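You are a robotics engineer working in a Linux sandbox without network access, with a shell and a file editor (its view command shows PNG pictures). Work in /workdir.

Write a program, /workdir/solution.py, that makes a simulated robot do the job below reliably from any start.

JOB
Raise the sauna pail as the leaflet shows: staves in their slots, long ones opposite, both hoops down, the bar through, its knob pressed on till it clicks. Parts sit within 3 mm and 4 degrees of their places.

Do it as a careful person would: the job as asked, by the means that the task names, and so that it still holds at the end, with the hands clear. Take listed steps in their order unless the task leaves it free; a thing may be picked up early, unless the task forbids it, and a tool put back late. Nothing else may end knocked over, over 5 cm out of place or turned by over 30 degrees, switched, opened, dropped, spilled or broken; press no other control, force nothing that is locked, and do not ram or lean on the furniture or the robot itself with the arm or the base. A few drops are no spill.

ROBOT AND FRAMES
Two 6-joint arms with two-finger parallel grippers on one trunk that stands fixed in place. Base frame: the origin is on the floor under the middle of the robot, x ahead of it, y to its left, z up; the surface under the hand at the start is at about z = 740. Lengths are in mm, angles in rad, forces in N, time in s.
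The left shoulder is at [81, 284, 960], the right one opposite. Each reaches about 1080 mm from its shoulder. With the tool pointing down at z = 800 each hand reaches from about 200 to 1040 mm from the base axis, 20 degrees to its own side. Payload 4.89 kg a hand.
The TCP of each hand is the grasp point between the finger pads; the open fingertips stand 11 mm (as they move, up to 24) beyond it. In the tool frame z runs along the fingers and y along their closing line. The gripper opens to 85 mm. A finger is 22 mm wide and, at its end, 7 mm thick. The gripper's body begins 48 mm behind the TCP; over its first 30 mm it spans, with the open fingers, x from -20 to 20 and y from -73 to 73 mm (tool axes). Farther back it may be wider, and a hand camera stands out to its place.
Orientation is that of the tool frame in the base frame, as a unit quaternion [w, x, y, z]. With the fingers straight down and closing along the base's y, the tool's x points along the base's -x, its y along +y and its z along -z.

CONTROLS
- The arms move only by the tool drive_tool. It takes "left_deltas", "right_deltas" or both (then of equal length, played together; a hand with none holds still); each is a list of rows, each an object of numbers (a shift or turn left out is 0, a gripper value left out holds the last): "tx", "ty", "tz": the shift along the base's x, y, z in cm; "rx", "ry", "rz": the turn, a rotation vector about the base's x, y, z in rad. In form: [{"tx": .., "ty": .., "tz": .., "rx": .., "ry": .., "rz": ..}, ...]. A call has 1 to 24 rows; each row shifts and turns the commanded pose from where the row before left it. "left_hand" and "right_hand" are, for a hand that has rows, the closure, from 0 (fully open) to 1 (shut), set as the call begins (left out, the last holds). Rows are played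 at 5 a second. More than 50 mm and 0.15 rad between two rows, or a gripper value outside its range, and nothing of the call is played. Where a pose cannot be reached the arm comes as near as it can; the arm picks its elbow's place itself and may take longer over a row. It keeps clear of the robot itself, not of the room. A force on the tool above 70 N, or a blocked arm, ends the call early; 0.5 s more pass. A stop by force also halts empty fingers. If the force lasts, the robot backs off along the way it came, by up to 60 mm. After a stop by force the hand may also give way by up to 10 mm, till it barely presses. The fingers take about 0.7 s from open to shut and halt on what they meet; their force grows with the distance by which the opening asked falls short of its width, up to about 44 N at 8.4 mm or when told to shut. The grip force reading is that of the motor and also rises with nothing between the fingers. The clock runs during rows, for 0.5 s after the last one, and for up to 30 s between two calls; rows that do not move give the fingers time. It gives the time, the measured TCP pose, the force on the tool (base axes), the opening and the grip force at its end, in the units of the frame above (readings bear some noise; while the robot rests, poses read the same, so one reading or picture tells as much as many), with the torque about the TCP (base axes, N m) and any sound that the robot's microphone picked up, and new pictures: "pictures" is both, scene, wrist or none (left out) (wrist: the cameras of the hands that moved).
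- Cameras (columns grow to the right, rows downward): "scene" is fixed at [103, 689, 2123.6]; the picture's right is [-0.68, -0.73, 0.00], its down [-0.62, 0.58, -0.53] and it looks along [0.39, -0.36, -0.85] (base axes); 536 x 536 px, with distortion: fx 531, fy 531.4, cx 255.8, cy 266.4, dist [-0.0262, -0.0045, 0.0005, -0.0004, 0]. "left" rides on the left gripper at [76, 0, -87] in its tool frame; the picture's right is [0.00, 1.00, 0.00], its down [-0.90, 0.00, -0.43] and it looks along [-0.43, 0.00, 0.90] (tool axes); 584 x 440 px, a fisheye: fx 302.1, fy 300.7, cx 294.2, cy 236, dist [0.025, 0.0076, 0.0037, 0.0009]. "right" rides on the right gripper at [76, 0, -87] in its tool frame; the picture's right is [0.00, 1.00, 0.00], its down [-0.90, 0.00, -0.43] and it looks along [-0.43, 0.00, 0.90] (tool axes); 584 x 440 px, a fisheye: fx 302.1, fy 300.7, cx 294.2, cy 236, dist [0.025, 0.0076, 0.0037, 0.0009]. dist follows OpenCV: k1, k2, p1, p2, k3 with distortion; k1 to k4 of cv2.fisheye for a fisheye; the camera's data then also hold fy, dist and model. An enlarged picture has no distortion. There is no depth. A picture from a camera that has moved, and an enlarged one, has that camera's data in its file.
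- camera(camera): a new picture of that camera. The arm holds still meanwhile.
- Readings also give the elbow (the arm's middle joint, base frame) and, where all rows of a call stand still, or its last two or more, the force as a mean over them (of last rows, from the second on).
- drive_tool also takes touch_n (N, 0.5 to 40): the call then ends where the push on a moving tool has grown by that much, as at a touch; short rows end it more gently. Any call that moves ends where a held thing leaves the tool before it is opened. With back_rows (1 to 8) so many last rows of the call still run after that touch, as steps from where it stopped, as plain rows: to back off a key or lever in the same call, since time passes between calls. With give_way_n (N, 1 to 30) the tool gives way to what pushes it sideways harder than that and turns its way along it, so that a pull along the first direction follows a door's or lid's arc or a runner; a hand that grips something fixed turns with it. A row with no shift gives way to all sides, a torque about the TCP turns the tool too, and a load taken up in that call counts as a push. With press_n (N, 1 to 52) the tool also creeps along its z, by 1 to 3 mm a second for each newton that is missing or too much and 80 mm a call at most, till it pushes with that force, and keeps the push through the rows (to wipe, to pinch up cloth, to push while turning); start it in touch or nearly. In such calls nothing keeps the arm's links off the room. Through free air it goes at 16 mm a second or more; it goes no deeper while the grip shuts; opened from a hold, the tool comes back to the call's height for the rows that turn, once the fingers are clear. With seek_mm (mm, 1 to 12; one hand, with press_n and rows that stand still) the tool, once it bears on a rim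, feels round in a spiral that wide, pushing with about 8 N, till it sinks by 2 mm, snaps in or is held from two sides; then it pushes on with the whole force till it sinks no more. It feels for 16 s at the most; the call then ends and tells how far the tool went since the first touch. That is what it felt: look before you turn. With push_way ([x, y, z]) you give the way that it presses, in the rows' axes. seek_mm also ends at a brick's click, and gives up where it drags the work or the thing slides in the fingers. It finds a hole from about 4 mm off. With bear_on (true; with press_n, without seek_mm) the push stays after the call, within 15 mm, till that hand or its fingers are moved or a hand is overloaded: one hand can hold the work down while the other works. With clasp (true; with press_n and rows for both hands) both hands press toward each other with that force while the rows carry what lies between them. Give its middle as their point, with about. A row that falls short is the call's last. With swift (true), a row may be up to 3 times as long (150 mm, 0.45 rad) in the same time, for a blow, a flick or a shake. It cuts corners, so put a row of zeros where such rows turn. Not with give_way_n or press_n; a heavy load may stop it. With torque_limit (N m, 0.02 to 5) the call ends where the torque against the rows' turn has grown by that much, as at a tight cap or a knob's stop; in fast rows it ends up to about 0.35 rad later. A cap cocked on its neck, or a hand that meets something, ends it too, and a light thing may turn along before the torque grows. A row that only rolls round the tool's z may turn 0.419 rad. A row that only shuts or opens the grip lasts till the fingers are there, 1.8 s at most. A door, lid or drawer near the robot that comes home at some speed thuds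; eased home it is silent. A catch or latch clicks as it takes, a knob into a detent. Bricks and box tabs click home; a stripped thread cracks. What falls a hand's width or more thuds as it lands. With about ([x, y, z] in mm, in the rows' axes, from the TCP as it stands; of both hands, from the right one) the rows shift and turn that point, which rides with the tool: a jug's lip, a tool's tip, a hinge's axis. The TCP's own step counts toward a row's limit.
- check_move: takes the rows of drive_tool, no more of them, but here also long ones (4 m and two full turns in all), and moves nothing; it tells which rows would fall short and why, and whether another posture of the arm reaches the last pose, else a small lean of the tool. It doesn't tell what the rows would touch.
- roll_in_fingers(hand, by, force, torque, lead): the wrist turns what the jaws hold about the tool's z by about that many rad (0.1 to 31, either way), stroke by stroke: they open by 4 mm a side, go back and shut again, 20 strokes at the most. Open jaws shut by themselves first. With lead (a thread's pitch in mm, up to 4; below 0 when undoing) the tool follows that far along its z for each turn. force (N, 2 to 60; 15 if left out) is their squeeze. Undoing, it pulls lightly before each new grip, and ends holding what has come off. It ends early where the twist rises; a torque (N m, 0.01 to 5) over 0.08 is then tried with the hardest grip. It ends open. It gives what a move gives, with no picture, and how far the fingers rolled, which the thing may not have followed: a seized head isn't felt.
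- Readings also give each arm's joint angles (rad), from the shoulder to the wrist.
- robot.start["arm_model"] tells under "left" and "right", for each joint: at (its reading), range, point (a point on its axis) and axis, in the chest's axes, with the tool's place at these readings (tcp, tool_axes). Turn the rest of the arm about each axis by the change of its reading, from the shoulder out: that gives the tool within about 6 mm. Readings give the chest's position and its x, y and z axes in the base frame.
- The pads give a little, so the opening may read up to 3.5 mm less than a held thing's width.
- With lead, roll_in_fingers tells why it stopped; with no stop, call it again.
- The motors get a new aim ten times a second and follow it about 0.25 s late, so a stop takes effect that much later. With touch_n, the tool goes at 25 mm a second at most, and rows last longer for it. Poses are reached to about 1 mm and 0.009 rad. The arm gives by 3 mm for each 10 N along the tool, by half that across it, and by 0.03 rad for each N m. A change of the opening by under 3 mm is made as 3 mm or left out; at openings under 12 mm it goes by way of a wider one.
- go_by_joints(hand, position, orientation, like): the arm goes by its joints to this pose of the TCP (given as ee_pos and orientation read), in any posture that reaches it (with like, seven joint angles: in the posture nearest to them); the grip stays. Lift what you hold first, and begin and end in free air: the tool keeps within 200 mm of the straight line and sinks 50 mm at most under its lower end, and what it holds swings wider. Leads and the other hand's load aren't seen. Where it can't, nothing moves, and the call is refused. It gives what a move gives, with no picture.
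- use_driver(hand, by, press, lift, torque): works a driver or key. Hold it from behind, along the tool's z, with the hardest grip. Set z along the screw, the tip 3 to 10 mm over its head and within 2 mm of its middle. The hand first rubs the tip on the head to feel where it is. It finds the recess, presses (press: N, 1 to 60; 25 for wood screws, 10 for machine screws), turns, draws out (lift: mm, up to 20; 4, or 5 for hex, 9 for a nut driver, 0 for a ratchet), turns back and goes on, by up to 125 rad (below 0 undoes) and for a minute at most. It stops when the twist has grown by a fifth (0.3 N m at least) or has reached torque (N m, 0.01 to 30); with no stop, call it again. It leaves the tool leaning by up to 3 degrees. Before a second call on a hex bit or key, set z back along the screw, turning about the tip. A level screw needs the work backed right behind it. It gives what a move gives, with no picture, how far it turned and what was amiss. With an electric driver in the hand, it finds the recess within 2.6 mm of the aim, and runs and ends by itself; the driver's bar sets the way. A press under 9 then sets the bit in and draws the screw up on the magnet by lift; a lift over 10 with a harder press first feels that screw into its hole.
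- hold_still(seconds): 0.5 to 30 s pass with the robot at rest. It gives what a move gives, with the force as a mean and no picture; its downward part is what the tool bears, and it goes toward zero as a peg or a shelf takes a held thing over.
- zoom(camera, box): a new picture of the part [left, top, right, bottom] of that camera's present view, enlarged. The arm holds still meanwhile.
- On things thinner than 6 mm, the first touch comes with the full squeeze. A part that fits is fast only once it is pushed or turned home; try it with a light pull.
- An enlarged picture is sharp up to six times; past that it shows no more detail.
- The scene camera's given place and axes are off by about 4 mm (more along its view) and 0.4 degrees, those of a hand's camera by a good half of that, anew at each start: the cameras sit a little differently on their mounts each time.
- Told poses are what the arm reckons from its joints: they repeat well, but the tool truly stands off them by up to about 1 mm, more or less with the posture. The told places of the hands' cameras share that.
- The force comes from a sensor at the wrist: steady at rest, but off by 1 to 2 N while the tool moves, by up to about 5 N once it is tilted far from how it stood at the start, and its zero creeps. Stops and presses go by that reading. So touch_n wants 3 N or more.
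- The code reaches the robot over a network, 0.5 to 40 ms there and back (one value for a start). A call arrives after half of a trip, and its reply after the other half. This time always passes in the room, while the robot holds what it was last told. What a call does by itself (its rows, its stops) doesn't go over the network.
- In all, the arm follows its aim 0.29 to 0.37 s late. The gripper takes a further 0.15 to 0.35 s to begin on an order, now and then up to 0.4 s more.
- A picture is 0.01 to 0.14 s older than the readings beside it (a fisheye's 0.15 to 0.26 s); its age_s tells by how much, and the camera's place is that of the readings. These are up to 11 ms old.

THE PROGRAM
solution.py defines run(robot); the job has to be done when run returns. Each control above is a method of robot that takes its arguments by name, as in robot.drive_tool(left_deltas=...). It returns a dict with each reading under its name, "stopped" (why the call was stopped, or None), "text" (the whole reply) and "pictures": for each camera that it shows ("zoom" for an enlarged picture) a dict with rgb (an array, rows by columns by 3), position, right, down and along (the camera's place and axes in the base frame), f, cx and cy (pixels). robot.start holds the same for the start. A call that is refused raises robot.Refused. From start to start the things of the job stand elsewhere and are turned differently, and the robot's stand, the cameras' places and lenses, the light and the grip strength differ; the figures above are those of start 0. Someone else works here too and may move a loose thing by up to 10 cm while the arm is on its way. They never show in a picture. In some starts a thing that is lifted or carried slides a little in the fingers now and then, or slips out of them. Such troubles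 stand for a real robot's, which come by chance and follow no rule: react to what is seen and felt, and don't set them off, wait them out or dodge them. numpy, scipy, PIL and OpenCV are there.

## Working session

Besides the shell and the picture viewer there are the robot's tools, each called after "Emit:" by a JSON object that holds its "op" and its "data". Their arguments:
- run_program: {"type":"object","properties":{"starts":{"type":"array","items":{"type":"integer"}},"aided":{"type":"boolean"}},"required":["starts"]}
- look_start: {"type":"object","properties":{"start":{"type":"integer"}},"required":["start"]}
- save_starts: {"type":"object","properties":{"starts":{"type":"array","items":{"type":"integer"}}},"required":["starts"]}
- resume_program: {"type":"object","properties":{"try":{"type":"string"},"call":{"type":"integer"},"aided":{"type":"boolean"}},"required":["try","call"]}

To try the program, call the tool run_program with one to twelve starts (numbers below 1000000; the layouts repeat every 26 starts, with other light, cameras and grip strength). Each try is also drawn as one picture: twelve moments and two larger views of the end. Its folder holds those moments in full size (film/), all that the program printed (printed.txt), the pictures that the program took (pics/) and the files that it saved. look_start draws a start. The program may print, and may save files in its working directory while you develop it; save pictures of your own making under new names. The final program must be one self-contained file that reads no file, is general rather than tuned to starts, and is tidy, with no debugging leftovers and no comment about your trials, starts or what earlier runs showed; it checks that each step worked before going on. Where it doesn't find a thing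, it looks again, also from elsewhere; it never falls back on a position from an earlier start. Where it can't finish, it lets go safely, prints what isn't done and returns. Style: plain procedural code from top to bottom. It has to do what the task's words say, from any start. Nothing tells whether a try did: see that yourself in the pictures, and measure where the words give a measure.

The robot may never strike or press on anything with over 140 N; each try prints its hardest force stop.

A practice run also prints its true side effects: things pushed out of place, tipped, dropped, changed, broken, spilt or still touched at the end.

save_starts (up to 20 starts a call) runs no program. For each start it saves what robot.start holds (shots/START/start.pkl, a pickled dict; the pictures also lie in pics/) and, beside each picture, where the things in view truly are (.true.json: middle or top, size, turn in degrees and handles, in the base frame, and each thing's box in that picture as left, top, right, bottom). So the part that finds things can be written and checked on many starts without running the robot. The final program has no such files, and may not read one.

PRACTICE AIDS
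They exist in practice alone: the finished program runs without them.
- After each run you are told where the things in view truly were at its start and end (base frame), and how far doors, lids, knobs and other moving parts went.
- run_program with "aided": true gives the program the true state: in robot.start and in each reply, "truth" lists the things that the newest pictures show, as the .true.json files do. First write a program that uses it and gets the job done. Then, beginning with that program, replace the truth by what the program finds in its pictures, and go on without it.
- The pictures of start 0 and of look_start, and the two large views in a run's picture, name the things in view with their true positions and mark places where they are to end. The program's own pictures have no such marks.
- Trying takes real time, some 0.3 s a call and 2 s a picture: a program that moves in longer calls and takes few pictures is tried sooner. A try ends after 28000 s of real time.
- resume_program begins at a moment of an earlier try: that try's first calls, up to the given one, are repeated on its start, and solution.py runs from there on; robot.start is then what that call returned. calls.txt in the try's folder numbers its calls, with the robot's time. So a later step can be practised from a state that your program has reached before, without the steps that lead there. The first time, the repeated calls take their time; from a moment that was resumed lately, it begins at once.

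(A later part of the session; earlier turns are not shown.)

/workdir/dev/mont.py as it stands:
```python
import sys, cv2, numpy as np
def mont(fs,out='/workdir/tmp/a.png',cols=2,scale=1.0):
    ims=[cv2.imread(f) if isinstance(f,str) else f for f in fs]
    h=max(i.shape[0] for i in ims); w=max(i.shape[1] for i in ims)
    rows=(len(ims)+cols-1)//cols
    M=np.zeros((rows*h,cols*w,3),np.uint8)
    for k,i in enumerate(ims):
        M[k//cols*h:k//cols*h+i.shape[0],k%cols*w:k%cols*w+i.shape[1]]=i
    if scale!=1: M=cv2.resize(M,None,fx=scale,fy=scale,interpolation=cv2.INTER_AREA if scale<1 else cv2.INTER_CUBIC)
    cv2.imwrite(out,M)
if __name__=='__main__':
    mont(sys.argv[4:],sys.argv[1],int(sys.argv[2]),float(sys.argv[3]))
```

```bash
cd /workdir/dev; cat p5_find.py
```

```text
# ---------------------------------------------------------------- models of the parts
def solid(pieces, spacing):
    """A body of convex pieces, each given by its corners: its planes and points along its edges."""
    planes = [np.unique(ConvexHull(corners).equations.round(4), axis=0) for corners in pieces]
    edges = []
    for corners, faces in zip(pieces, planes):
        on = np.abs(corners @ faces[:, :3].T + faces[:, 3]) < 0.05
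        for a, b in itertools.combinations(range(len(faces)), 2):
            ends = corners[on[:, a] & on[:, b]]
            if len(ends) == 2:
                points, tangents = outline(ends, spacing, closed=False)
                share = length(ends[1] - ends[0]) / len(points) / spacing
                edges += [(p, t, faces[[a, b], :3], share) for p, t in zip(points, tangents)]
    points, tangents, normals, shares = map(np.array, zip(*edges))
    beside = points[:, None] + 0.3 * normals - 0.05 * unit(normals[:, ::-1] - normals)
    buried = np.any([(beside @ faces[:, :3].T + faces[:, 3] < 0.01).all(2).any(1) for faces in planes], 0)
    return {"planes": planes, "corners": np.concatenate(pieces), "points": points[~buried],
            "tangents": tangents[~buried], "normals": normals[~buried], "shares": shares[~buried]}


def stave_section(radius, z):
    """Corners of a stave's cross-section where its outer face has this radius."""
    outer = [(radius - SLOT_RADIUS, 0, z)]
    outer += [(0.9813 * radius - SLOT_RADIUS, side * (0.1953 * radius - 0.27), z) for side in (-1, 1)]
    return outer + [(-7, side * 14.77, z) for side in (-1, 1)]


def stave_model(top, spacing):
    tenon = [(a * x, b * y, z) for x, y, z in ((4, 9.75, 0), (4, 9.75, 2.5 - TENON), (2.5, 8.25, -TENON))
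             for a in (-1, 1) for b in (-1, 1)]
    lower = stave_section(91, 0) + stave_section(91, STEP)
    upper = stave_section(88, STEP) + stave_section(88, top - 8)[:3] + stave_section(83, top)
    model = solid([np.array(piece, float) for piece in (tenon, lower, upper)], spacing)
    model["shares"] *= np.where(np.abs(model["tangents"][:, 2]) < 0.9, 2, 1) * np.where(model["points"][:, 2] < 0, 1.5, 1)
    return model


def depth_in(model, T, points):
    """How deep points lie inside the model at pose T; negative outside."""
    local = apply(invert(T), points)
    return np.max([-(local @ faces[:, :3].T + faces[:, 3]).max(-1) for faces in model["planes"]], 0)


def blocked(model, points, ways, margin=0.0):
    """Which rays, from points along ways in the model's frame, come within the margin of it."""
    hit = np.zeros(len(points), bool)
    for faces in model["planes"]:
        rate = ways @ faces[:, :3].T + 1e-9
        t = (margin - points @ faces[:, :3].T - faces[:, 3]) / rate
        hit |= np.where(rate < 0, t, 0).max(1) < np.where(rate > 0, t, np.inf).min(1)
    return hit


def visible_edges(model, T, eye, creases=0.0):
    """Points, tangents and weights of the edges seen from eye, and which are on the outline.

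    The tangents run so that the body lies towards the normals that edge_hits gives.
    """
    sight = unit(apply(invert(T), eye) - model["points"])
    facing = (model["normals"] * sight[:, None]).sum(2)
    rim = facing.min(1) <= 0
    sharp = (facing.min(1) > 0.2) & ((model["normals"][:, 0] * model["normals"][:, 1]).sum(1) < 0.9)
    k = np.flatnonzero((facing.max(1) > 0) & (rim | (sharp & (creases > 0))))
    outward = unit(model["normals"][k].sum(1))
    clear = ~blocked(model, model["points"][k] + 0.3 * outward, sight[k])
    k, outward = k[clear], outward[clear]
    tangents = model["tangents"][k]
    across = np.cross(sight[k], tangents)
    tangents = tangents * np.sign((across * outward).sum(1))[:, None]
    weights = model["shares"][k] * length(across) * np.where(rim[k], 1, creases)
    return apply(T, model["points"][k]), tangents @ T[:3, :3].T, weights, rim[k]


def fit_model(model, T, views, reaches, sign=1, spread=(6, 6, 6, 0.1, 0.1, 0.15), covers=()):
    """Moves a model onto the edges in the views. Gives its pose and the share of its outline found.

    Edges are sought within each of the reaches in turn; covers are models with poses that may hide them.
    """
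    pivot = pose_of((model["corners"].min(0) + model["corners"].max(0)) / 2)
    for reach in reaches:
        hits, unseen = [], 0.0
        for view in views:
            eye, scale = camera_pose(view)[:3, 3], scale_of(view, (T @ pivot)[:3, 3])
            points, tangents, weights, rim = visible_edges(model, T, eye, 0.5 * (reach < 2))
            uv = project(view, points)
            shown = in_picture(view, uv, 5) & (sample(view["hidden"], uv) == 0)
            for cover, pose in covers:
                shown &= ~blocked(cover, apply(invert(pose), points), (eye - points) @ pose[:3, :3], 1.0)
            unseen += weights[rim & ~shown].sum()
            if shown.sum() > 5:
                found, normal, firm = edge_hits(view, points[shown], tangents[shown], reach * scale + 1, sign * rim[shown])
                local = apply(invert(T @ pivot), points[shown])
                hits.append((view, local, found, normal, scale, weights[shown], firm, rim[shown]))
        if not hits:
            return T, 0.0

        def misses(x):
            moved = T @ pivot @ nudge(x)
            return np.concatenate([((project(view, apply(moved, local)) - found) * normal).sum(1) / scale
                                   for view, local, found, normal, scale, *_ in hits])

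        weights, firm, rim = (np.concatenate([hit[k] for hit in hits]) for k in (5, 6, 7))
        x = solve(misses, weights * firm / reach, np.zeros(6), np.array(spread, float), 0.8 * reach)
        miss, T = misses(x), T @ pivot @ nudge(x) @ invert(pivot)
    met = weights * firm / (1 + miss ** 2)
    missed = (weights - met) * np.where(rim, 1, 0.15)
    return T, met.sum() / (met.sum() + missed.sum() + 0.3 * unseen)


def showing(views, points, most=5):
    """The views that show most of these points, and from nearest."""
    shares = [in_picture(view, project(view, points), 5).mean() for view in views]
    order = sorted(range(len(views)), key=lambda k: length(camera_pose(views[k])[:3, 3] - points.mean(0)) / 400 - shares[k])
    return [views[k] for k in order if shares[k] > 0.5][:most]


STAVES = {kind: stave_model(top, 5.0) for kind, top in TOP.items()}
ROUGH_STAVES = {kind: stave_model(top, 9.0) for kind, top in TOP.items()}
FLIPS = ((1, 1, 1), (-1, -1, 1), (1, -1, -1), (-1, 1, -1))


def stave_middle(kind):
    return np.array([0, 0, (TOP[kind] - TENON) / 2])


# ---------------------------------------------------------------- finding staves
PLAN_LEVEL, PLAN_STEP, PLAN_TURNS = TABLE + 15, 1.25, 48


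def warmth(rgb):
    """Near zero on the bench's top and on paper, above 0.3 on wood."""
    rgb = rgb.astype(np.float32) + 15
    return np.log(rgb[..., 0] / rgb[..., 2])


def plan_view(view, centre, radius):
    """The view laid flat on the bench, with the strength of its edges in 16 directions."""
    low = np.round(centre[:2]) - 5 * (radius // 5)
    points = level_grid(low, low + 10 * (radius // 5), PLAN_LEVEL, PLAN_STEP)
    uv = project(view, points)
    seen = in_picture(view, uv) & (sample(view["hidden"], uv) == 0)
    blur = max(0.5, 0.45 * PLAN_STEP * scale_of(view, centre))
    rgb = sample(cv2.GaussianBlur(view["rgb"], (0, 0), blur), uv)
    shades = np.dstack([np.log(rgb[..., 0].astype(np.float32) + 15), 0.6 * warmth(rgb)])
    slopes = [cv2.Sobel(shades, -1, dx, 1 - dx) * seen[..., None] for dx in (0, 1)]
    plan = {"view": view, "eye": camera_pose(view)[:3, 3], "low": low, "seen": seen, "rgb": rgb, "slopes": slopes}
    edges = [cv2.dilate(edge_strength(plan, k * np.pi / 8), np.ones((3, 3))) for k in range(16)]
    plan["edges"] = (100 * np.where(seen, edges, 0.45)).astype(np.uint8)
    return plan


def edge_strength(plan, angle):
    """From 0 to 1 where the plan gets lighter or warmer in this direction."""
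    c, s = float(np.cos(angle)), float(np.sin(angle))
    dx, dy = plan["slopes"]
    rise = cv2.addWeighted(dx, c, dy, s, 0) - 0.8 * np.abs(cv2.addWeighted(dy, c, dx, -s, 0))
    return np.sqrt(np.clip(np.maximum(rise[..., 0], rise[..., 1]) - 0.08, 0, 1))


def plan_spots(plan, points):
    """Row and column of the plan at which points appear."""
    eye = plan["eye"]
    flat = eye[:2] + (points[..., :2] - eye[:2]) * ((eye[2] - PLAN_LEVEL) / (eye[2] - points[..., 2:]))
    return (flat - plan["low"]) / PLAN_STEP


def cells(spots, size):
    index = np.clip(np.rint(spots).astype(int), 0, size - 1)
    return index[..., 0], index[..., 1]


def strip_maps(plan):
    """For each direction, how much the plan looks like a strip of light wood that runs this way.

    Each map is turned so that its strips run down the rows, and has a quarter of the rows.
    """
    size = len(plan["seen"])
    wood = np.clip((warmth(plan["rgb"]) - 0.1) / 0.15, 0, 1) * np.clip(plan["rgb"][..., 0] / np.float32(170), 0.6, 1)
    maps = []
    for angle in np.arange(PLAN_TURNS) * np.pi / PLAN_TURNS:
        layers = np.dstack([edge_strength(plan, angle + np.pi / 2), edge_strength(plan, angle - np.pi / 2), wood])
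        turn = cv2.getRotationMatrix2D(2 * ((size - 1) / 2,), -np.degrees(angle), 1)
        layers = cv2.dilate(cv2.warpAffine(layers, turn, (size, size)), np.ones((1, 2)))
        layers = cv2.blur(cv2.resize(layers, (size, size // 4), interpolation=cv2.INTER_AREA), (1, 13))
        maps.append(np.max([np.minimum(np.roll(layers[..., 0], half, 1), np.roll(layers[..., 1], -half, 1))
                            * cv2.blur(layers[..., 2], (2 * half - 5, 1)) * (1 if half > 11 else 0.8)
                            for half in range(5, 18)], 0))
    return np.array(maps, np.float16)


def strip_score(plan, middles, ways):
    """The strip maps' values for axes through middles along ways; NaN where the plan doesn't show them."""
    size = len(plan["seen"])
    spots = plan_spots(plan, middles)
    way = plan_spots(plan, middles + ways) - spots
    k = np.rint(np.arctan2(way[..., 1], way[..., 0]) * PLAN_TURNS / np.pi).astype(int) % PLAN_TURNS
    c, s, d = np.cos(k * np.pi / PLAN_TURNS), np.sin(k * np.pi / PLAN_TURNS), spots - (size - 1) / 2
    rows, columns = cells(np.stack([c * d[..., 0] + s * d[..., 1], c * d[..., 1] - s * d[..., 0]], -1) + (size - 1) / 2, size)
    return np.where(plan["seen"][cells(spots, size)], plan["strips"][k, rows // 4, columns].astype(float), np.nan)


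def strip_axes(plans):
    """Axes in space, as merit, point and direction, along which the plans agree on a strip of wood."""
    found = []
    height, slope = grid(np.arange(TABLE + 7, TABLE + 62, 3), np.tan(np.radians(np.arange(-32, 33, 4))))
    possible = height - 30 * np.abs(slope) > TABLE + 6
    height, slope = height[possible], slope[possible]
    for plan in plans:
        middle, peaks = (len(plan["seen"]) - 1) / 2, []
        strips = np.array([cv2.blur(layer.astype(np.float32), (3, 3)) for layer in plan["strips"]])
        nearby = np.array([cv2.dilate(layer, np.ones((9, 7))) for layer in strips])
        for k, row, column in zip(*np.nonzero((strips == nearby) & (strips > 0.25))):
            R = rotation(EZ * k * np.pi / PLAN_TURNS)
            spot = R[:2, :2] @ [4 * row + 1.5 - middle, column - middle] + middle
            peaks.append((strips[k, row, column], np.append(plan["low"] + PLAN_STEP * spot, PLAN_LEVEL), R[:, 0]))
        for _, spot, way in distinct_axes(peaks, 0.94, 80):
            ray = (spot - plan["eye"]) / (PLAN_LEVEL - plan["eye"][2])
            middles = plan["eye"] + (height - plan["eye"][2])[:, None] * ray
            ways = unit(way + slope[:, None] * ray)
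            trio = middles + np.array([-15, 0, 15])[:, None, None] * ways
            scores = np.array([strip_score(other, trio, ways).mean(0) for other in plans])
            count = np.isfinite(scores).sum(0)
            merit = np.nansum(scores, 0) / (count + 0.3) * (count > 1) - 0.001 * (height - TABLE) - 0.1 * np.abs(slope)
            best = merit.argmax()
            found.append((merit[best], middles[best], ways[best]))
    return distinct_axes([axis for axis in found if axis[0] > 0.22], 0.99, 90)


def distinct_axes(axes, alike, most):
    """The best of the axes (merit, point, direction), leaving out those that repeat a better one."""
    kept = []
    for merit, point, way in sorted(axes, key=lambda axis: -axis[0]):
        if kept:
            points, ways = (np.array([axis[k] for axis in kept]) for k in (1, 2))
            along = ((point - points) * ways).sum(1)
            aside = length(point - points - along[:, None] * ways)
            if ((np.abs(ways @ way) > alike) & (np.abs(along) < 50) & (aside < 6)).any():
                continue
        kept.append((merit, point, way))
        if len(kept) == most:
            break
    return kept


def outline_score(model, T, shifts, plans):
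    """Mean strength of the plans' edges under the model's outline, for each shift of its pose T."""
    total, weight = 0.0, 0.0
    for plan in plans:
        points, tangents, weights, _ = visible_edges(model, T, plan["eye"])
        way = plan_spots(plan, points + tangents) - plan_spots(plan, points)
        k = np.rint(np.arctan2(-way[:, 0], way[:, 1]) * 8 / np.pi).astype(int) % 16
        spots = plan_spots(plan, points + shifts[:, None])
        total, weight = total + plan["edges"][(k, *cells(spots, len(plan["seen"])))] @ weights, weight + weights.sum()
    return total / weight / 100


def lying_guesses(middle, attitudes, plans):
    """For each kind, the best pose of a stave that lies through middle in one of the attitudes, with its score."""
    way = attitudes[0][:, 2]
    shifts = np.arange(-80, 81, 2.0)[:, None] * way

    def scored(kind, R):
        T = pose_of(middle - R @ stave_middle(kind), R)
        scores = outline_score(ROUGH_STAVES[kind], T, shifts, plans)
        return scores.max(), kind, pose_of(shifts[scores.argmax()]) @ T

    R = max((scored("short", R) for R in attitudes), key=lambda guess: guess[0])[2][:3, :3]
    return [max((scored(kind, R @ np.diag(signs)) for signs in FLIPS), key=lambda guess: guess[0]) for kind in TOP]


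def standing_guesses(plans):
    """Poses of staves that stand on end, with their scores."""
    size = len(plans[0]["seen"]) * PLAN_STEP
    feet = level_grid(plans[0]["low"], plans[0]["low"] + size, 0, 3.0).reshape(-1, 3)
    feet = feet[length((feet - world["base"][:3, 3])[:, :2]) > BASE_RADIUS + 10]
    woods = [np.where(plan["seen"], warmth(plan["rgb"]) > 0.2, 0.6) for plan in plans]
    for z in TABLE + np.array([115, 95, 75, 55, 35]):
        spots = [cells(plan_spots(plan, feet + z * EZ), len(wood)) for plan, wood in zip(plans, woods)]
        feet = feet[np.mean([wood[spot] for wood, spot in zip(woods, spots)], 0) > 0.8]
    guesses = []
    for turn, up, lift in itertools.product(np.arange(12) * np.pi / 12, (1, -1), (0, 7) if len(feet) else ()):
        R = rotation(EZ * turn) @ np.diag([1, up, up])
        for part in np.array_split(feet, len(feet) // 150 + 1):
            middle = part.mean(0)
            T = pose_of(middle + (TABLE + lift + (TENON + TOP["short"]) / 2) * EZ - R @ stave_middle("short"), R)
            scores = outline_score(ROUGH_STAVES["short"], T, part - middle, plans)
            guesses.append((scores.max(), "short", pose_of(part[scores.argmax()] - middle) @ T))
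    return sorted((guess for guess in guesses if guess[0] > 0.55), key=lambda guess: -guess[0])[:12]


def stave_core(stave):
    """Points spread over the stave's middle plane."""
    return apply(stave["pose"], np.stack(grid([-1.5], [-11, 0, 11], np.arange(5, TOP[stave["kind"]] - 4, 7)), -1))


def stave_centre(stave):
    return apply(stave["pose"], stave_middle(stave["kind"]))


def clash(a, b):
    """Whether two staves would take up the same room."""
    return (length(stave_centre(a) - stave_centre(b)) < 190
            and (depth_in(STAVES[a["kind"]], a["pose"], stave_core(b)) > -1).sum() > 3)


def fitted_stave(kind, T, views, known):
    """The stave that the views show near the pose T, with a grade from 0 to 1."""
    views = showing(views, apply(T, STAVES[kind]["corners"]))
    covers = [(STAVES[other["kind"]], other["pose"]) for other in known if length(stave_centre(other) - T[:3, 3]) < 260]
    T, grade = fit_model(ROUGH_STAVES[kind], T, views[:4], (4, 2.5), covers=covers)
    if grade > 0.4:
        T, grade = max((fit_model(STAVES[kind], T @ np.diag(signs + (1,)), views, (2.2, 1.5), covers=covers)
                        for signs in FLIPS[:2]), key=lambda fit: fit[1])
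    stave = {"kind": kind, "pose": T}
    spots = [(view, project(view, stave_core(stave))) for view in views]
    colours = np.concatenate([sample(view["rgb"], uv)[in_picture(view, uv) & (sample(view["hidden"], uv) == 0)]
                              for view, uv in spots] + [np.zeros((1, 3))])
    wooden = np.clip(5 * (warmth(colours) > 0.15).mean() - 3.6, 0, 1) * np.clip(np.percentile(colours[:, 0], 80) / 60 - 1.3, 0, 1)
    stave["grade"] = grade * wooden * (len(views) > 1) * has_room(stave)
    return stave


def has_room(stave):
    """Whether a stave can be there: on the bench and not inside anything fixed."""
    core = stave_core(stave)
    standing = [part for slot, kind in world["placed"].items() for part in stave_boxes(standing_stave(slot, kind))]
    inside = box_gaps(np.hstack([core, np.zeros((len(core), 1))]), world["fixed"] + standing, 1.0) < -1
    on_bench = cv2.pointPolygonTest(world["bench"], tuple(map(float, core.mean(0)[:2])), False) >= 0
    return on_bench and inside.mean() < 0.15 and TABLE - 3 < core[:, 2].min() < TABLE + 60


def find_staves(views, centre, radius, more_views=()):
    """The staves that the views show within the radius round centre."""
    plans = [plan_view(view, centre, radius + 55) for view in views]
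    for plan in plans:
        plan["strips"] = strip_maps(plan)
    staves, doubtful = [], []

    def best_fit(guesses):
        least = max(0.55, max(guess[0] for guess in guesses) - 0.12)
        fits = [fitted_stave(kind, T, [*views, *more_views], []) for score, kind, T in guesses
                if score >= least and has_room({"kind": kind, "pose": shift(z=3) @ T})]
        return max(fits + [{"grade": 0}], key=lambda fit: fit["grade"])

    def weigh(guesses):
        stave = best_fit(guesses)
        if 0.35 < stave["grade"] < 0.85:
            again = lying_guesses(stave_centre(stave), [stave["pose"][:3, :3]], plans)
            stave = max(stave, best_fit(again), key=lambda fit: fit["grade"])
        (staves if stave["grade"] > 0.75 and not any(clash(other, stave) for other in staves) else doubtful).append(stave)

    def taken(point, way):
        return any(depth_in(STAVES[other["kind"]], other["pose"], point) > -10
                   and abs(way @ other["pose"][:3, 2]) > 0.85 for other in staves)

    for guess in standing_guesses(plans):
        if not taken(apply(guess[2], stave_middle("short")), EZ):
            weigh([guess])
    rolls = rotation(np.radians([0, -22, 22, -50, 50, -75, 75, 90])[:, None] * EZ)
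    for _, point, way in strip_axes(plans):
        if not taken(point, way):
            weigh(lying_guesses(point, axes_from(way, np.cross(EZ, way)) @ rolls, plans))
    for stave in sorted(doubtful, key=lambda fit: -fit["grade"]):
        if stave["grade"] > 0.35 and not any(clash(other, stave) for other in staves):
            stave = fitted_stave(stave["kind"], stave["pose"], [*views, *more_views], staves)
            if stave["grade"] > 0.5 and not any(clash(other, stave) for other in staves):
                staves.append(stave)
    return staves
```

```bash
cd /workdir/dev; cat p6_things.py; cat env.py load.py
```

```text
# ---------------------------------------------------------------- finding the other things
def round_corners(profile):
    return np.concatenate([radius * heading(np.arange(16) * np.pi / 8) + z * EZ for radius, z in profile])


def rims(circles, count):
    """A model of circular edges, each given by radius, height and the ways its wall and its flat face look."""
    out = heading(np.arange(count) * 2 * np.pi / count)
    points = np.concatenate([radius * out + z * EZ for radius, z, _, _ in circles])
    normals = np.concatenate([np.stack([wall * out, 0 * out + flat * EZ], 1) for _, _, wall, flat in circles])
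    return {"planes": [], "corners": points, "points": points, "normals": normals, "shares": np.ones(len(points)),
            "tangents": np.tile(np.cross(EZ, out), (len(circles), 1))}


def hoop_model(inner, outer, height):
    return rims([(inner, 0, -1, -1), (inner, height, -1, 1), (outer, 0, 1, -1), (outer, height, 1, 1)], 72)


def bar_model(radius=BAR_RADIUS, reach=BAR_LENGTH, head=HEAD_RADIUS, back=HEAD_LENGTH):
    return solid([round_corners([(radius, 0), (radius, reach - 2), (radius - 2, reach)]),
                  round_corners([(head - 3, 0), (head, -3), (head, 3 - back), (head - 3, -back)])], 5.0)


def knob_model(radius=KNOB_RADIUS, height=KNOB_LENGTH):
    return solid([round_corners([(radius, 0), (radius, height - 3), (radius - 3, height)])], 3.0)


MODELS = {"bar": bar_model(), "knob": knob_model(), **{name: hoop_model(*size) for name, size in HOOP_SIZES.items()}}
MAP_STEP = 2.0


def dark_wood(rgb):
    red = rgb[..., 0].astype(np.float32)
    return np.clip((red - 1.15 * rgb[..., 1] - 2) / 12, 0, 1) * np.clip((185 - red) / 30, 0, 1) * (rgb[..., 1] < 0.6 * red + 6)


def light_wood(rgb):
    return np.clip((warmth(rgb) - 0.2) / 0.1, 0, 1) * np.clip((rgb[..., 0] - np.float32(150)) / 25, 0, 1)


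def bench_top(rgb):
    return np.clip((rgb[..., 1] - np.float32(1.02) * np.maximum(rgb[..., 0], rgb[..., 2] * np.float32(0.95))) / 3, 0, 1)


def paper(rgb):
    return ((warmth(rgb) < 0.22) & (rgb.min(-1) > 135)).astype(np.float32)


def holes(rgb):
    red = rgb[..., 0].astype(np.float32)
    wood = cv2.morphologyEx(red, cv2.MORPH_CLOSE, np.ones((21, 21)))
    return np.clip(2.5 * (wood - red) / (wood + 20) - 0.7, 0, 1)


def mosaic(views, feature, points):
    """The mean of a feature over the views that show each of the points."""
    total, count = np.zeros((2,) + points.shape[:-1], np.float32)
    for view in views:
        uv = project(view, points)
        seen = in_picture(view, uv) & (sample(view["hidden"], uv) == 0)
        total += seen * sample(feature(view["rgb"]).astype(np.float32), uv)
        count += seen
    return total / np.maximum(count, 1)


def matches(values, points, wanted, unwanted, angles, most):
    """The best places, as score and pose, for a pattern: values high at the wanted spots, low at the unwanted."""
    half = int(length(np.vstack([wanted, unwanted])).max() / MAP_STEP) + 2
    best, turn = np.full(values.shape, -1, np.float32), np.zeros(values.shape)
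    for angle in angles:
        kernel = np.zeros((2 * half + 1,) * 2, np.float32)
        for spots, weight in ((wanted, 1), (unwanted, -1)):
            spots = np.asarray(spots)[:, :2] @ rotation(angle * EZ)[:2, :2].T
            np.add.at(kernel, cells(spots / MAP_STEP + half, len(kernel)), weight / len(spots))
        scores = cv2.filter2D(values, -1, cv2.GaussianBlur(kernel, (0, 0), 0.6), borderType=cv2.BORDER_CONSTANT)
        turn, best = np.where(scores > best, angle, turn), np.maximum(scores, best)
    found = []
    for _ in range(most):
        spot = np.unravel_index(best.argmax(), best.shape)
        found.append((float(best[spot]), pose_of(points[spot], rotation(turn[spot] * EZ))))
        best[length(points - points[spot]) < max(30, half * MAP_STEP)] = -1
    return found


def level_spots(xs, ys):
    return np.stack(grid(xs, ys, [0]), -1)


def circle(*radii):
    return np.concatenate([radius * heading(np.arange(96) * np.pi / 48) for radius in radii])


def area(centre, half, z):
    return level_grid(centre[:2] - half, centre[:2] + half, z, MAP_STEP)


def find_fixed(views):
    """Enters the bench's outline and what stands fast on it: base, cleats, racks and the leaflet's easel."""
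    base, half = world["base"], np.array([460, 760])
    centre = base[:3, 3] + 90 * EX
    points = area(centre, half, TABLE)
    green = cv2.morphologyEx((mosaic(views, bench_top, points) > 0.5).astype(np.uint8), cv2.MORPH_OPEN, np.ones((9, 9)))
    labels, sizes = cv2.connectedComponentsWithStats(green)[1:3]
    world["bench"] = cv2.convexHull(points[(green > 0) & (sizes[labels, 4] > 3000)][:, :2].astype(np.float32))

    fixed = [box(base @ turned(k * np.pi / 12 * EZ), (-BASE_RADIUS, -13, -40), (BASE_RADIUS, 13, 0)) for k in range(12)]
    cleat = level_spots([102, 106, 110], np.arange(-18, 19, 4)) - 12 * EZ
    frames = [base @ turned(k * PITCH * EZ) for k in range(SLOTS)]
    wood = mosaic(views, light_wood, apply(np.array(frames), cleat)).mean(1)
    fixed += [box(T, (90, -23, -40), (115, 23, -12)) for T in frames[wood.reshape(4, -1).sum(0).argmax()::4]]

    points = area(centre, half, TABLE + 22)
    slots = np.concatenate([level_spots([-1, 1], [-7, 0, 7]) + spot for spot in level_spots([-30, 30], [-99, -33, 33, 99])])
    beside = np.concatenate([slots + way for way in (10 * EX, -10 * EX, 22 * EY, -22 * EY)])
    racks = matches(mosaic(views, holes, points), points, slots, beside, np.arange(90) * np.pi / 90, 2)
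    world["racks"] = [box(T, (-51, -131, -40), (51, 131, 0)) for score, T in racks if score > 0.25]

    points = area(centre, half, TABLE)
    along = np.arange(-200, 201, 10)
    score, T = matches(mosaic(views, paper, points), points, level_spots([3, 7, 14, 25], along),
                       np.vstack([level_spots([-3, -8], along), level_spots([3, 7, 14], [-228, -222, 222, 228])]),
                       np.radians(np.arange(-40, 41, 1.0)), 1)[0]
    easel = [box(T @ turned(np.pi / 6 * EY), (0, -216, -20), (100, 216, 302)),
             box(T, (110, -216, 0), (300, 216, 180))] if score > 0.3 else []
    world["fixed"] = fixed + world["racks"] + easel
    trace("fixed", [(round(s, 2), R[:3, 3] - base[:3, 3]) for s, R in racks], "easel", round(score, 2), T[:3, 3] - base[:3, 3], T[1, 0])  #DEV


def thing_guesses(name, views, centre, half):
    """Poses in which a hoop, the bar or the knob may lie in this area."""
    if name in HOOP_SIZES:
        inner, outer, height = HOOP_SIZES[name]
        points = area(centre, half, TABLE + 0.7 * height)
        found = matches(mosaic(views, dark_wood, points), points, circle((inner + outer) / 2), circle(inner - 11, outer + 11), [0], 2)
        return [shift(z=-0.7 * height) @ T for score, T in found if score > 0.15]
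    if name == "bar":
        points, along = area(centre, half, TABLE + 18), np.arange(-80, 101, 4)
        wanted = np.vstack([level_spots(along, [-3, 3]), level_spots([-97, -94, -91], np.arange(-9, 10, 2))])
        unwanted = np.vstack([level_spots(along, [-13, 13]), level_spots([-110, 109], np.arange(-9, 10, 1.5))])
        found = matches(mosaic(views, dark_wood, points), points, wanted, unwanted, np.arange(120) * np.pi / 60, 2)
        return [T @ pose_of([-85, 0, z], axes_from(EX, EY)) for score, T in found for z in (3, -8) if score > 0.25]
    points = area(centre, half, TABLE + 14)
    found = matches(mosaic(views, dark_wood, points), points, circle(4, 8, 10), circle(21, 25), [0], 3)
    attitudes = [np.eye(3), np.diag([1.0, -1, -1])] + [axes_from(way, EZ) for way in heading(np.arange(12) * np.pi / 6)]
    return [pose_of(T[:3, 3] * [1, 1, 0] + (TABLE + (KNOB_LENGTH / 2 if R[2, 2] else KNOB_RADIUS)) * EZ, R)
            @ shift(z=-KNOB_LENGTH / 2) for score, T in found for R in attitudes if score > max(0.3, found[0][0] - 0.15)]


def find_thing(name, views, centre, half):
    """Grade and pose of a hoop, the bar or the knob as the views show it in this area."""
    model, fits = MODELS[name], [(None, 0.0)]
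    covers = [(STAVES[stave["kind"]], stave["pose"]) for stave in world["staves"]]
    spread = (6, 6, 6, 0.02, 0.02, 0.001) if name in HOOP_SIZES else (6, 6, 6, 0.15, 0.15, 0.001)
    for T in thing_guesses(name, views, centre, half):
        near = [cover for cover in covers if length((cover[1] - T)[:3, 3]) < (150 if name == "knob" else 300)]
        fits.append(fit_model(model, T, showing(views, apply(T, model["corners"])), (5, 3, 1.8, 1.2), 0, spread, near))
    T, grade = max(fits, key=lambda fit: fit[1] - (0 if fit[0] is None else 0.01 * abs(apply(fit[0], model["corners"])[:, 2].min() - TABLE) * (name != "bar")))
    trace("thing", name, round(grade, 2), None if T is None else (T[:3, 3], T[:3, 2]), np.sort([f[1] for f in fits])[::-1][:4])  #DEV
    return grade, T
for f in ('p0_head','p1_kin','p2_move','p3_cam','p4_fit','load'): exec(open(f'/workdir/dev/{f}.py').read())
import os,time
for f in ('p5_find','p6_things','p7_plan','p8_stave','p9_rest'):
    if os.path.exists(f'/workdir/dev/{f}.py'): exec(open(f'/workdir/dev/{f}.py').read())
VERB=[True]
def trace(*a):
    if VERB[0]: print(*a)
world['mount']={}
for h in HANDS: arms[h]={'root':np.array([60,420*SIDE[h],960.]),'load':np.zeros((0,4)),'width':85.}
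import glob, pickle, json, sys
sys.path.insert(0,'/workdir/dev')
from mont import mont
np.set_printoptions(precision=2, suppress=True, linewidth=220)
def load_view(f):
    v=pickle.load(open(f,'rb')); v['rgb']=cv2.imdecode(v['rgb'],1); v['hidden']=cv2.imdecode(v['hidden'],0); return v
def load_views(d,idx=None):
    fs=sorted(glob.glob(d+'/views_*.pkl'))
    return [load_view(f) for f in (fs if idx is None else [d+'/views_%03d.pkl'%i for i in idx])]
def truth(s):
    T={}
    for c in ('scene','left','right'):
        for t in json.load(open(f'/workdir/shots/{s%26}/pics/000_{c}.true.json'))['things']: T[tuple(t['centre'])]=t
    return list(T.values())
def shown(v,mask=True):
    im=v['rgb'][:,:,::-1].copy()
    if mask: cv2.drawContours(im,cv2.findContours(v['hidden'],cv2.RETR_LIST,cv2.CHAIN_APPROX_SIMPLE)[0],-1,(255,0,255),1)
    return im
SV=[0,1,2,4,7,9,14,15,19,23]
def load_run(s,calib=True):
    d=f'/workdir/runs/010_start{s}'; w,tags=pickle.load(open(d+'/world.pkl','rb')); V=load_views(d)
    world.clear(); world.update(w); world['mount']={}
    if calib and os.path.exists(d+'/calib.pkl'): world.update(pickle.load(open(d+'/calib.pkl','rb')))
    return V,tags
def ortho(V,low,high,z,step,T=None,best=False):
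    P=level_grid(low,high,z,step)
    if T is not None: P=apply(T,P.reshape(-1,3)).reshape(P.shape)
    acc=np.zeros(P.shape,np.float32); W=np.zeros(P.shape[:2],np.float32)
    for v in V:
        uv=project(v,P); c=camera_pose(v); ok=in_picture(v,uv)&(sample(v['hidden'],uv)==0)&((P-c[:3,3])@c[:3,2]>30)
        w=ok*(unit(c[:3,3]-P)[...,2]**(200 if best else 4)+1e-30)
        acc+=w[...,None]*sample(v['rgb'],uv); W+=w
    return (acc/(W[...,None]+1e-37))[::-1,::-1,::-1].astype(np.uint8).copy()
def ticks(im,low,high,step,every=20):
    for x in range(int(np.ceil(low[0]/every))*every,int(high[0]),every):
        r=im.shape[0]-1-int(round((x-low[0])/step)); cv2.putText(im,str(x),(0,r+4),0,.35,(255,255,255))
        for y in range(int(np.ceil(low[1]/every))*every,int(high[1]),every):
            c=im.shape[1]-1-int(round((y-low[1])/step)); cv2.circle(im,(c,r),1,(255,255,0),-1); cv2.putText(im,str(y),(c-10,10),0,.35,(255,255,255))
    return im
def draw(im,v,model,T,col,cre=0):
    p,t,w,rim=visible_edges(model,T,camera_pose(v)[:3,3],cre)
    for a,b in zip(project(v,p-2*t),project(v,p+2*t)): cv2.line(im,tuple(np.clip(a*16,-1e5,1e5).astype(int)),tuple(np.clip(b*16,-1e5,1e5).astype(int)),col,1,cv2.LINE_AA,4)
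def tiles(V,tags):
    G={}
    for v,g in zip(V,tags):
        if g[0]=='survey': G.setdefault(g[1:3],(g[3],[]))[1].append(v)
    return list(G.values())
def crop(v,c,items,r=80,size=380,cre=1):
    u=project(v,c); k=size/(2*r*scale_of(v,c)); w=dict(v)
    w['focal']=v['focal']*k; w['centre']=(v['centre']-u)*k+size/2
    im=cv2.warpAffine(v['rgb'][:,:,::-1],np.array([[k,0,size/2-k*u[0]],[0,k,size/2-k*u[1]]]),(size,size),flags=cv2.INTER_CUBIC)
    for m,T,col in items: draw(im,w,m,T,col,cre)
    return im
```

Emit:
{"op": "run_program", "data": {"starts": [19,23]}}

```text
start 19: the program ran to its end; ended at 384 s after 279 calls; force stops 0; side effects: pail stave2 is still touched; picture: runs/011_start19/film.png
truly, at the start (base frame, mm): long stave middle [932.0, -402.0, 747.0], turned 153.0 degrees; short stave middle [856.0, -104.0, 752.0], turned 180.0 degrees; short stave middle [893.0, -492.0, 760.0], turned 167.0 degrees; short stave middle [874.0, -217.0, 747.0], turned -170.0 degrees; short stave middle [639.0, -530.0, 747.0], turned -69.0 degrees; short stave middle [869.0, -449.0, 747.0], turned -175.0 degrees; short stave middle [806.0, -595.0, 747.0], turned -112.0 degrees; short stave middle [735.0, -237.0, 747.0], turned -72.0 degrees; long stave middle [669.0, 338.0, 747.0], turned -57.0 degrees; short stave middle [615.0, 54.0, 747.0], turned -108.0 degrees; short stave middle [920.0, 390.0, 754.0], turned 20.0 degrees; short stave middle [622.0, 140.0, 764.0], turned -73.0 degrees; short stave middle [804.0, 6.0, 759.0], turned 51.0 degrees; short stave middle [847.0, 371.0, 747.0], turned 122.0 degrees; short stave middle [673.0, 427.0, 747.0], turned -118.0 degrees; short stave middle [702.0, 81.0, 747.0], turned 171.0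 degrees
truly, at the end (base frame, mm): long stave middle [709.0, -184.0, 845.0], turned -89.0 degrees; short stave middle [667.0, 169.0, 901.0], turned -16.0 degrees; short stave middle [910.0, -558.0, 747.0], turned -89.0 degrees; short stave middle [874.0, -217.0, 747.0], turned -170.0 degrees; short stave middle [639.0, -530.0, 747.0], turned -69.0 degrees; short stave middle [869.0, -449.0, 747.0], turned -175.0 degrees; short stave middle [806.0, -595.0, 747.0], turned -112.0 degrees; short stave middle [591.0, -301.0, 747.0], turned -89.0 degrees; long stave middle [710.0, -16.0, 845.0], turned 90.0 degrees; short stave middle [615.0, 54.0, 747.0], turned -108.0 degrees; short stave middle [920.0, 390.0, 754.0], turned 20.0 degrees; short stave middle [622.0, 140.0, 764.0], turned -73.0 degrees; short stave middle [789.0, -321.0, 769.0], turned -60.0 degrees; short stave middle [847.0, 371.0, 747.0], turned 122.0 degrees; short stave middle [673.0, 427.0, 747.0], turned -118.0 degrees; short stave middle [702.0, 81.0, 747.0], turned 171.0 degrees
stopped the stave in the hand wasn't seen clearly 2

start 23: the program ran to its end; ended at 956 s after 690 calls; force stops 0; side effects: none; picture: runs/011_start23/film.png
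truly, at the start (base frame, mm): long stave middle [934.0, -349.0, 753.0], turned 114.0 degrees; short stave middle [980.0, -481.0, 748.0], turned -42.0 degrees; short stave middle [621.0, -492.0, 747.0], turned -103.0 degrees; short stave middle [612.0, -219.0, 747.0], turned 95.0 degrees; short stave middle [789.0, -603.0, 747.0], turned -56.0 degrees; short stave middle [908.0, -465.0, 762.0], turned 0.0 degrees; short stave middle [642.0, -636.0, 747.0], turned -151.0 degrees; short stave middle [761.0, -237.0, 751.0], turned 82.0 degrees; long stave middle [945.0, 380.0, 751.0], turned -69.0 degrees; short stave middle [894.0, -98.0, 747.0], turned -180.0 degrees; short stave middle [1080.0, 258.0, 758.0], turned 79.0 degrees; short stave middle [827.0, 408.0, 747.0], turned 17.0 degrees; short stave middle [1048.0, 294.0, 747.0], turned 71.0 degrees; short stave middle [625.0, 352.0, 747.0], turned 21.0 degrees; short stave middle [850.0, 13.0, 747.0], turned -112.0 degrees; short stave middle [938.0, 153.0, 747.0], turned -23.0 degrees
truly, at the end (base frame, mm): long stave middle [934.0, -349.0, 753.0], turned 114.0 degrees; short stave middle [980.0, -481.0, 748.0], turned -49.0 degrees; short stave middle [621.0, -492.0, 747.0], turned -103.0 degrees; short stave middle [612.0, -219.0, 747.0], turned 95.0 degrees; short stave middle [789.0, -603.0, 747.0], turned -56.0 degrees; short stave middle [908.0, -465.0, 762.0], turned 0.0 degrees; short stave middle [642.0, -636.0, 747.0], turned -151.0 degrees; short stave middle [840.0, -299.0, 769.0], turned -60.0 degrees; long stave middle [760.0, -16.0, 845.0], turned 90.0 degrees; short stave middle [894.0, -98.0, 747.0], turned -180.0 degrees; short stave middle [1080.0, 257.0, 758.0], turned 79.0 degrees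; short stave middle [827.0, 408.0, 747.0], turned 17.0 degrees; short stave middle [1048.0, 294.0, 747.0], turned 71.0 degrees; short stave middle [625.0, 352.0, 747.0], turned 21.0 degrees; short stave middle [840.0, 120.0, 769.0], turned 30.0 degrees; short stave middle [938.0, 153.0, 747.0], turned -23.0 degrees
stopped a stave couldn't be stood in its slot 1
```

```bash
cd /workdir; cut -c1-330 runs/011_start19/log.txt | grep -v "slots " | head -120
```

```text
[  19.4|  21|   1] mount left [-0.89  4.39  0.12] [-1.58  0.72  1.62] [ 710.05 -101.01  764.01] [0.03 0.46 1.29] rms 0.23678306209911074
[  19.4|  21|   1] mount left [-1.18  4.26 -0.01] [-2.12  1.49  2.03] [ 710.05 -101.01  764.06] [0.04 0.52 3.82] rms 0.2328104427281026
[  41.1|  43|   2] mount right [-0.12 -0.11  3.51] [-1.59 -1.63 -0.77] [709.84 -99.68 763.63] [0.21 0.39 2.93] rms 0.17959573836999188
[  41.1|  43|   2] mount right [-0.13 -0.11  3.51] [-1.6  -1.62 -0.78] [709.84 -99.69 763.63] [0.21 0.38 2.42] rms 0.1787229143143476
[  69.9|  87|   6] fixed [(0.93, array([ 74.  , 290.  ,  -1.85])), (0.91, array([  74.  , -290.  ,   -1.85]))] easel 0.76 [218.     4.   -23.85] 0.0
[  69.9| 114|  34] survey 16 [('s', 806.0, -595.0, 746.0, 0.87), ('s', 735.0, -237.0, 746.0, 0.86), ('s', 639.0, -529.0, 746.0, 0.85), ('s', 874.0, -217.0, 747.0, 0.81), ('s', 893.0, -492.0, 760.0, 0.81), ('l', 932.0, -403.0, 746.0, 0.77), ('s', 920.0, 389.0, 754.0, 0.74), ('s', 615.0, 53.0, 748.0, 0.73), ('s', 702.0, 80.0, 748.
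[  69.9| 116|  35] thing bar 0.75 (array([535.08,  -1.46, 760.4 ]), array([ 0.01, -1.  ,  0.  ])) [0.75 0.5  0.49 0.35]
[  69.9| 116|  36] thing knob 0.9 (array([ 537.88, -488.45,  739.61]), array([-0.  , -0.01,  1.  ])) [0.9  0.88 0.67 0.66]
[  69.9| 117|  36] thing wide 0.73 (array([582.57, 253.8 , 740.97]), array([-0.,  0.,  1.])) [0.73 0.43 0.  ]
[  69.9| 117|  36] thing narrow 0.87 (array([ 577.63, -314.41,  738.41]), array([-0., -0.,  1.])) [0.87 0.46 0.  ]
[  69.9| 117|  36] === slot 4 long calls 61
[ 106.7| 144|  38] look right [803.04   4.85] views 37 left 16 [('s', 803.0, 6.0, 758.0, 0.88), ('s', 856.0, -103.0, 751.0, 0.88), ('s', 702.0, 82.0, 746.0, 0.83)]
[ 106.7| 144|  38] pick right short [802.92   5.93 758.14] 0.6 (np.float64(48.0), array([0., 0., 0.]), np.float64(5.5)) 55.0
[ 112.3| 149|  38]    check view 40 0.89 [ 0.72  0.64 -0.59]
[ 117.6| 154|  38]    shut 34.6 [0.3 0.  2.2]
[ 120.3| 157|  38] park right [ 787.96 -316.91  786.64]
[ 126.0| 164|  38]    touched right left 4.7 [ 1.3 -0.2  0.5]
[ 134.8| 175|  39] look left [668.88 337.79] views 41 left 16 [('l', 669.0, 337.0, 748.0, 0.88), ('s', 673.0, 427.0, 747.0, 0.88)]
[ 134.8| 175|  40] pick left long [669.01 337.41 747.65] 3.4 (np.float64(128.0), array([0., 0., 0.]), np.float64(5.5)) 55.0
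[ 140.7| 180|  40]    check view 44 0.93 [ 0.47 -0.23  0.08]
[ 145.1| 184|  40]    shut 33.2 [-0.4  0.5  0.6]
[ 147.7| 187|  40] meet left [719.95 129.65 913.85] [ 0.03 -0.69 -0.73] [ 0.48  0.65 -0.59] grasp [ -1.5   0.  174. ] [ 0.  0. -1.] 11.0
[ 151.8| 193|  40] held left right views 45 long 0.75 [-0.12  0.5  -0.12] [ 0.35 -0.26  2.22] w 33.2
[ 151.8| 193|  40]    own [ 0.03  0.23 -0.12]
[ 156.9| 199|  40]    taken 10.1 [-2.4 -0.7 -1.1] [-1.   0.6 -0.8]
[ 165.9| 215|  40] held right right views 47 long 0.78 [2.51 0.95 1.42] [-0.15 -0.97 -0.09] w 10.1
[ 165.9| 215|  40]    own [ 0.01  0.03 -0.1 ]
[ 173.6| 227|  40]    touched right left 4.2 [ 0.2 -0.2  1.2]
[ 173.6| 227|  40]    seat 4 (0, 0) lag [-0.19 -0.69 -0.  ] at [-0.46  0.2   0.14] force [-0.2 -0.2  1.2] 10.1
[ 178.1| 231|  40] === slot 12 long calls 115
[ 184.7| 240|  42] look right [ 734.66 -236.7 ] views 49 left 15 [('s', 789.0, -320.0, 768.0, 0.86), ('s', 734.0, -237.0, 747.0, 0.89), ('s', 874.0, -217.0, 746.0, 0.81)]
[ 184.7| 240|  42] pick right short [ 734.36 -236.66  746.58] 3.3 (np.float64(8.0), array([-12.,   0.,   0.]), np.float64(3.5)) 46.0
[ 189.3| 244|  42]    check view 52 0.91 [ 0.09 -0.03 -0.32]
[ 194.6| 249|  42]    shut 33.9 [0.3 0.6 1.8]
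[ 197.3| 252|  42] park right [ 634.15 -300.35  765.89]
[ 201.8| 258|  42]    touched right left 3.5 [0.4 0.8 1.7]
[ 212.7| 271|  44] look right [ 893.5  -491.94] views 53 left 15 [('l', 932.0, -402.0, 746.0, 0.79), ('s', 893.0, -491.0, 759.0, 0.75), ('s', 869.0, -449.0, 746.0, 0.74)]
[ 212.7| 271|  44] pick right short [ 892.89 -490.7   759.27] 1.9 (np.float64(18.0), array([-12.,   0.,   0.]), np.float64(1.5)) 55.0
[ 218.8| 276|  44]    check view 56 0.6 [ 0.79 -0.3   0.22]
[ 224.1| 281|  44]    shut 34.6 [-0.4 -0.9  0.4]
[ 226.7| 284|  44] park right [ 874.55 -560.35  768.08]
[ 231.2| 290|  44]    touched right left 6.0 [ 0.1 -1.1  0.1]
[ 242.3| 305|  45] look right [ 931.72 -401.81] views 57 left 15 [('s', 869.0, -449.0, 747.0, 0.9), ('l', 932.0, -402.0, 746.0, 0.91)]
[ 242.3| 305|  46] pick right long [ 931.64 -401.63  746.05] 0.9 (np.float64(78.0), array([0., 0., 0.]), np.float64(3.5)) 55.0
[ 246.6| 309|  46]    check view 60 0.87 [ 0.31  0.43 -0.14]
[ 251.2| 313|  46]    shut 33.6 [0.6 0.5 0.5]
[ 253.9| 317|  46] meet right [ 719.95 -330.35  913.85] [-0.37  0.59 -0.71] [ 0.57 -0.5  -0.66] grasp [ -1.5   -3.65 175.72] [ 0.    0.28 -0.96] 11.0
[ 257.9| 325|  46] held right left views 61 long 0.74 [ 0.21  0.42 -0.53] [-0.24 -0.56 -0.34] w 33.6
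[ 257.9| 325|  46]    own [-0.1   0.21  0.1 ]
[ 263.0| 333|  46]    taken 10.5 [0.2 0.5 1.1] [-0.6  2.3 -0.8]
[ 271.4| 347|  46] held left left views 63 long 0.82 [ 2.69 -1.25  1.18] [ 0.27 -0.59 -0.58] w 10.5
[ 271.4| 347|  46]    own [0.01 0.21 0.18]
[ 278.5| 358|  46]    touched left left 18.9 [0.6 0.2 1.3]
[ 278.5| 358|  46]    seat 12 (0, 0) lag [1.09 1.78 0.  ] at [ 1.97 -0.25 14.93] force [-0.2  0.6  1.3] 10.5
[ 281.7| 364|  46]    touched left left 18.9 [0.2 0.  0.5]
[ 281.7| 364|  46]    seat 12 (0, 2) lag [ 0.36 -0.83  0.  ] at [-0.84  1.89 14.89] force [0.  0.2 0.5] 10.5
[ 285.5| 370|  46]    touched left left 4.0 [0.2 0.6 1.4]
[ 285.5| 370|  46]    seat 12 (0, -2) lag [-0.24 -0.85  0.  ] at [ 0.53 -1.19 -0.09] force [-0.6  0.2  1.4] 10.1
[ 290.0| 375|  46] === slot 3 short calls 194
[ 301.5| 389|  48] look right [ 855.93 -103.14] views 65 left 14 [('s', 856.0, -103.0, 751.0, 0.91)]
[ 301.5| 390|  49] pick right short [ 855.72 -103.14  751.21] 0.8 (np.float64(58.0), array([0., 0., 0.]), np.float64(5.5)) 55.0
[ 307.2| 395|  49]    check view 68 0.93 [-0.14 -0.03 -0.07]
[ 311.9| 399|  49]    shut 34.6 [0.7 0.6 0.4]
[ 314.5| 402|  49] meet right [639.95 129.65 913.85] [ 0.16  0.72 -0.67] [-0.01 -0.77 -0.64] grasp [ -1.5   -1.69 105.  ] [ 0.    0.14 -0.99] 11.0
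[ 321.4| 413|  49] held right left views 69 short 0.72 [-0.06 -1.18 -0.31] [-0.22 -0.21 -2.77] w 34.3
[ 321.4| 413|  49]    own [-0.01  0.02 -0.01]
[ 328.1| 421|  49]    taken 10.8 [-0.8  1.8 -0.1] [-1.2 -1.  -0.1]
[ 333.9| 428|  50] held left left views 71 short 0.71 [-1.81  1.12  1.72] [ 0.4   1.51 -0.92] w 10.5
[ 333.9| 428|  50]    own [ 0.02 -0.   -0.08]
[ 333.9| 428|  50]    not ready after look
[ 333.9| 428|  50] meet left [639.95 129.65 973.85] [-0.72 -0.7   0.03] [ 0.81  0.59 -0.04] grasp [ 0.  0. -3.] [0. 0. 1.] 14.0
[ 343.4| 438|  50] held left right views 73 short 0.67 [ 2.31 -2.5  -1.57] [-0.32 -0.7   0.98] w 10.5
[ 343.4| 438|  50]    own [-0.   -0.   -0.04]
[ 348.7| 443|  50]    taken 14.0 [-2.7 -2.  -2.3] [-1.8 -0.9  0.5]
[ 351.6| 446|  50] meet right [639.95 129.65 973.85] [ 0.53  0.81 -0.25] [-0.46 -0.88  0.14] grasp [ -1.5   -1.69 105.  ] [ 0.    0.14 -0.99] 11.0
[ 355.1| 451|  51] held right left views 75 short 0.56 [ 0.48 -6.47  3.5 ] [12.19 -0.69 -2.08] w 14.0
[ 355.1| 451|  51]    own [-0.01 -0.02  0.02]
[ 355.1| 451|  51]    other grasp needed
[ 355.1| 451|  51] meet right [639.95 129.65 913.85] [ 0.55  0.79 -0.27] [-0.31 -0.95  0.06] grasp [ -1.5   -1.69 105.  ] [ 0.    0.14 -0.99] 11.0
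[ 357.0| 454|  51] held right left views 77 short 0.05 [ 0.48 -3.61 -1.79] [24.1   1.78  0.48] w 14.0
[ 357.0| 454|  51] TROUBLE the stave in the hand wasn't seen clearly
[ 359.0| 456|  51] meet right [639.95 129.65 913.85] [ 0.55  0.79 -0.27] [-0.31 -0.95  0.06] grasp [ -1.5   -1.69 105.  ] [ 0.    0.14 -0.99] 11.0
[ 360.4| 459|  51] held right left views 79 short 0.06 [ 0.5  -3.62 -1.78] [24.1   1.82  0.52] w 14.0
[ 360.4| 459|  51] TROUBLE the stave in the hand wasn't seen clearly
[ 362.4| 461|  51] meet right [639.95 129.65 913.85] [ 0.55  0.79 -0.27] [-0.31 -0.95  0.06] grasp [ -1.5   -1.69 105.  ] [ 0.    0.14 -0.99] 11.0
[ 363.8| 463|  51] held right left views 81 short 0.06 [ 0.5  -3.62 -1.78] [24.1   1.82  0.52] w 14.0
[ 363.8| 463|  51] TROUBLE the stave in the hand wasn't seen clearly
[ 365.8| 465|  51] meet right [639.95 129.65 913.85] [ 0.55  0.79 -0.27] [-0.31 -0.95  0.06] grasp [ -1.5   -1.69 105.  ] [ 0.    0.14 -0.99] 11.0
[ 367.2| 468|  51] held right left views 83 short 0.06 [ 0.5  -3.62 -1.78] [24.1   1.82  0.52] w 14.0
[ 367.2| 468|  51] TROUBLE the stave in the hand wasn't seen clearly
[ 369.2| 469|  52] meet right [639.95 129.65 913.85] [ 0.55  0.79 -0.27] [-0.31 -0.95  0.06] grasp [ -1.5   -1.69 105.  ] [ 0.    0.14 -0.99] 11.0
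[ 370.6| 472|  52] held right left views 85 short 0.06 [ 0.5  -3.62 -1.78] [24.1   1.82  0.52] w 14.0
[ 370.6| 472|  52] TROUBLE the stave in the hand wasn't seen clearly
[ 372.6| 474|  52] meet right [639.95 129.65 913.85] [ 0.55  0.79 -0.27] [-0.31 -0.95  0.06] grasp [ -1.5   -1.69 105.  ] [ 0.    0.14 -0.99] 11.0
[ 373.9| 476|  52] held right left views 87 short 0.06 [ 0.5  -3.62 -1.78] [24.1   1.82  0.52] w 14.0
[ 373.9| 476|  52] TROUBLE the stave in the hand wasn't seen clearly
[ 375.9| 478|  52] meet right [639.95 129.65 913.85] [ 0.55  0.79 -0.27] [-0.31 -0.95  0.06] grasp [ -1.5   -1.69 105.  ] [ 0.    0.14 -0.99] 11.0
[ 377.3| 481|  52] held right left views 89 short 0.06 [ 0.5  -3.62 -1.78] [24.1   1.83  0.52] w 14.0
[ 377.3| 481|  52] TROUBLE the stave in the hand wasn't seen clearly
[ 379.3| 483|  52] meet right [639.95 129.65 913.85] [ 0.55  0.79 -0.27] [-0.31 -0.95  0.06] grasp [ -1.5   -1.69 105.  ] [ 0.    0.14 -0.99] 11.0
[ 380.7| 486|  52] held right left views 91 short 0.06 [ 0.5  -3.62 -1.78] [24.1   1.82  0.52] w 14.0
[ 380.7| 486|  52] TROUBLE the stave in the hand wasn't seen clearly
[ 382.7| 487|  52] meet right [639.95 129.65 913.85] [ 0.55  0.79 -0.27] [-0.31 -0.95  0.06] grasp [ -1.5   -1.69 105.  ] [ 0.    0.14 -0.99] 11.0
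[ 384.1| 490|  52] held right left views 93 short 0.06 [ 0.5  -3.62 -1.78] [24.1   1.82  0.52] w 14.0
[ 384.1| 490|  52] TROUBLE the stave in the hand wasn't seen clearly
```

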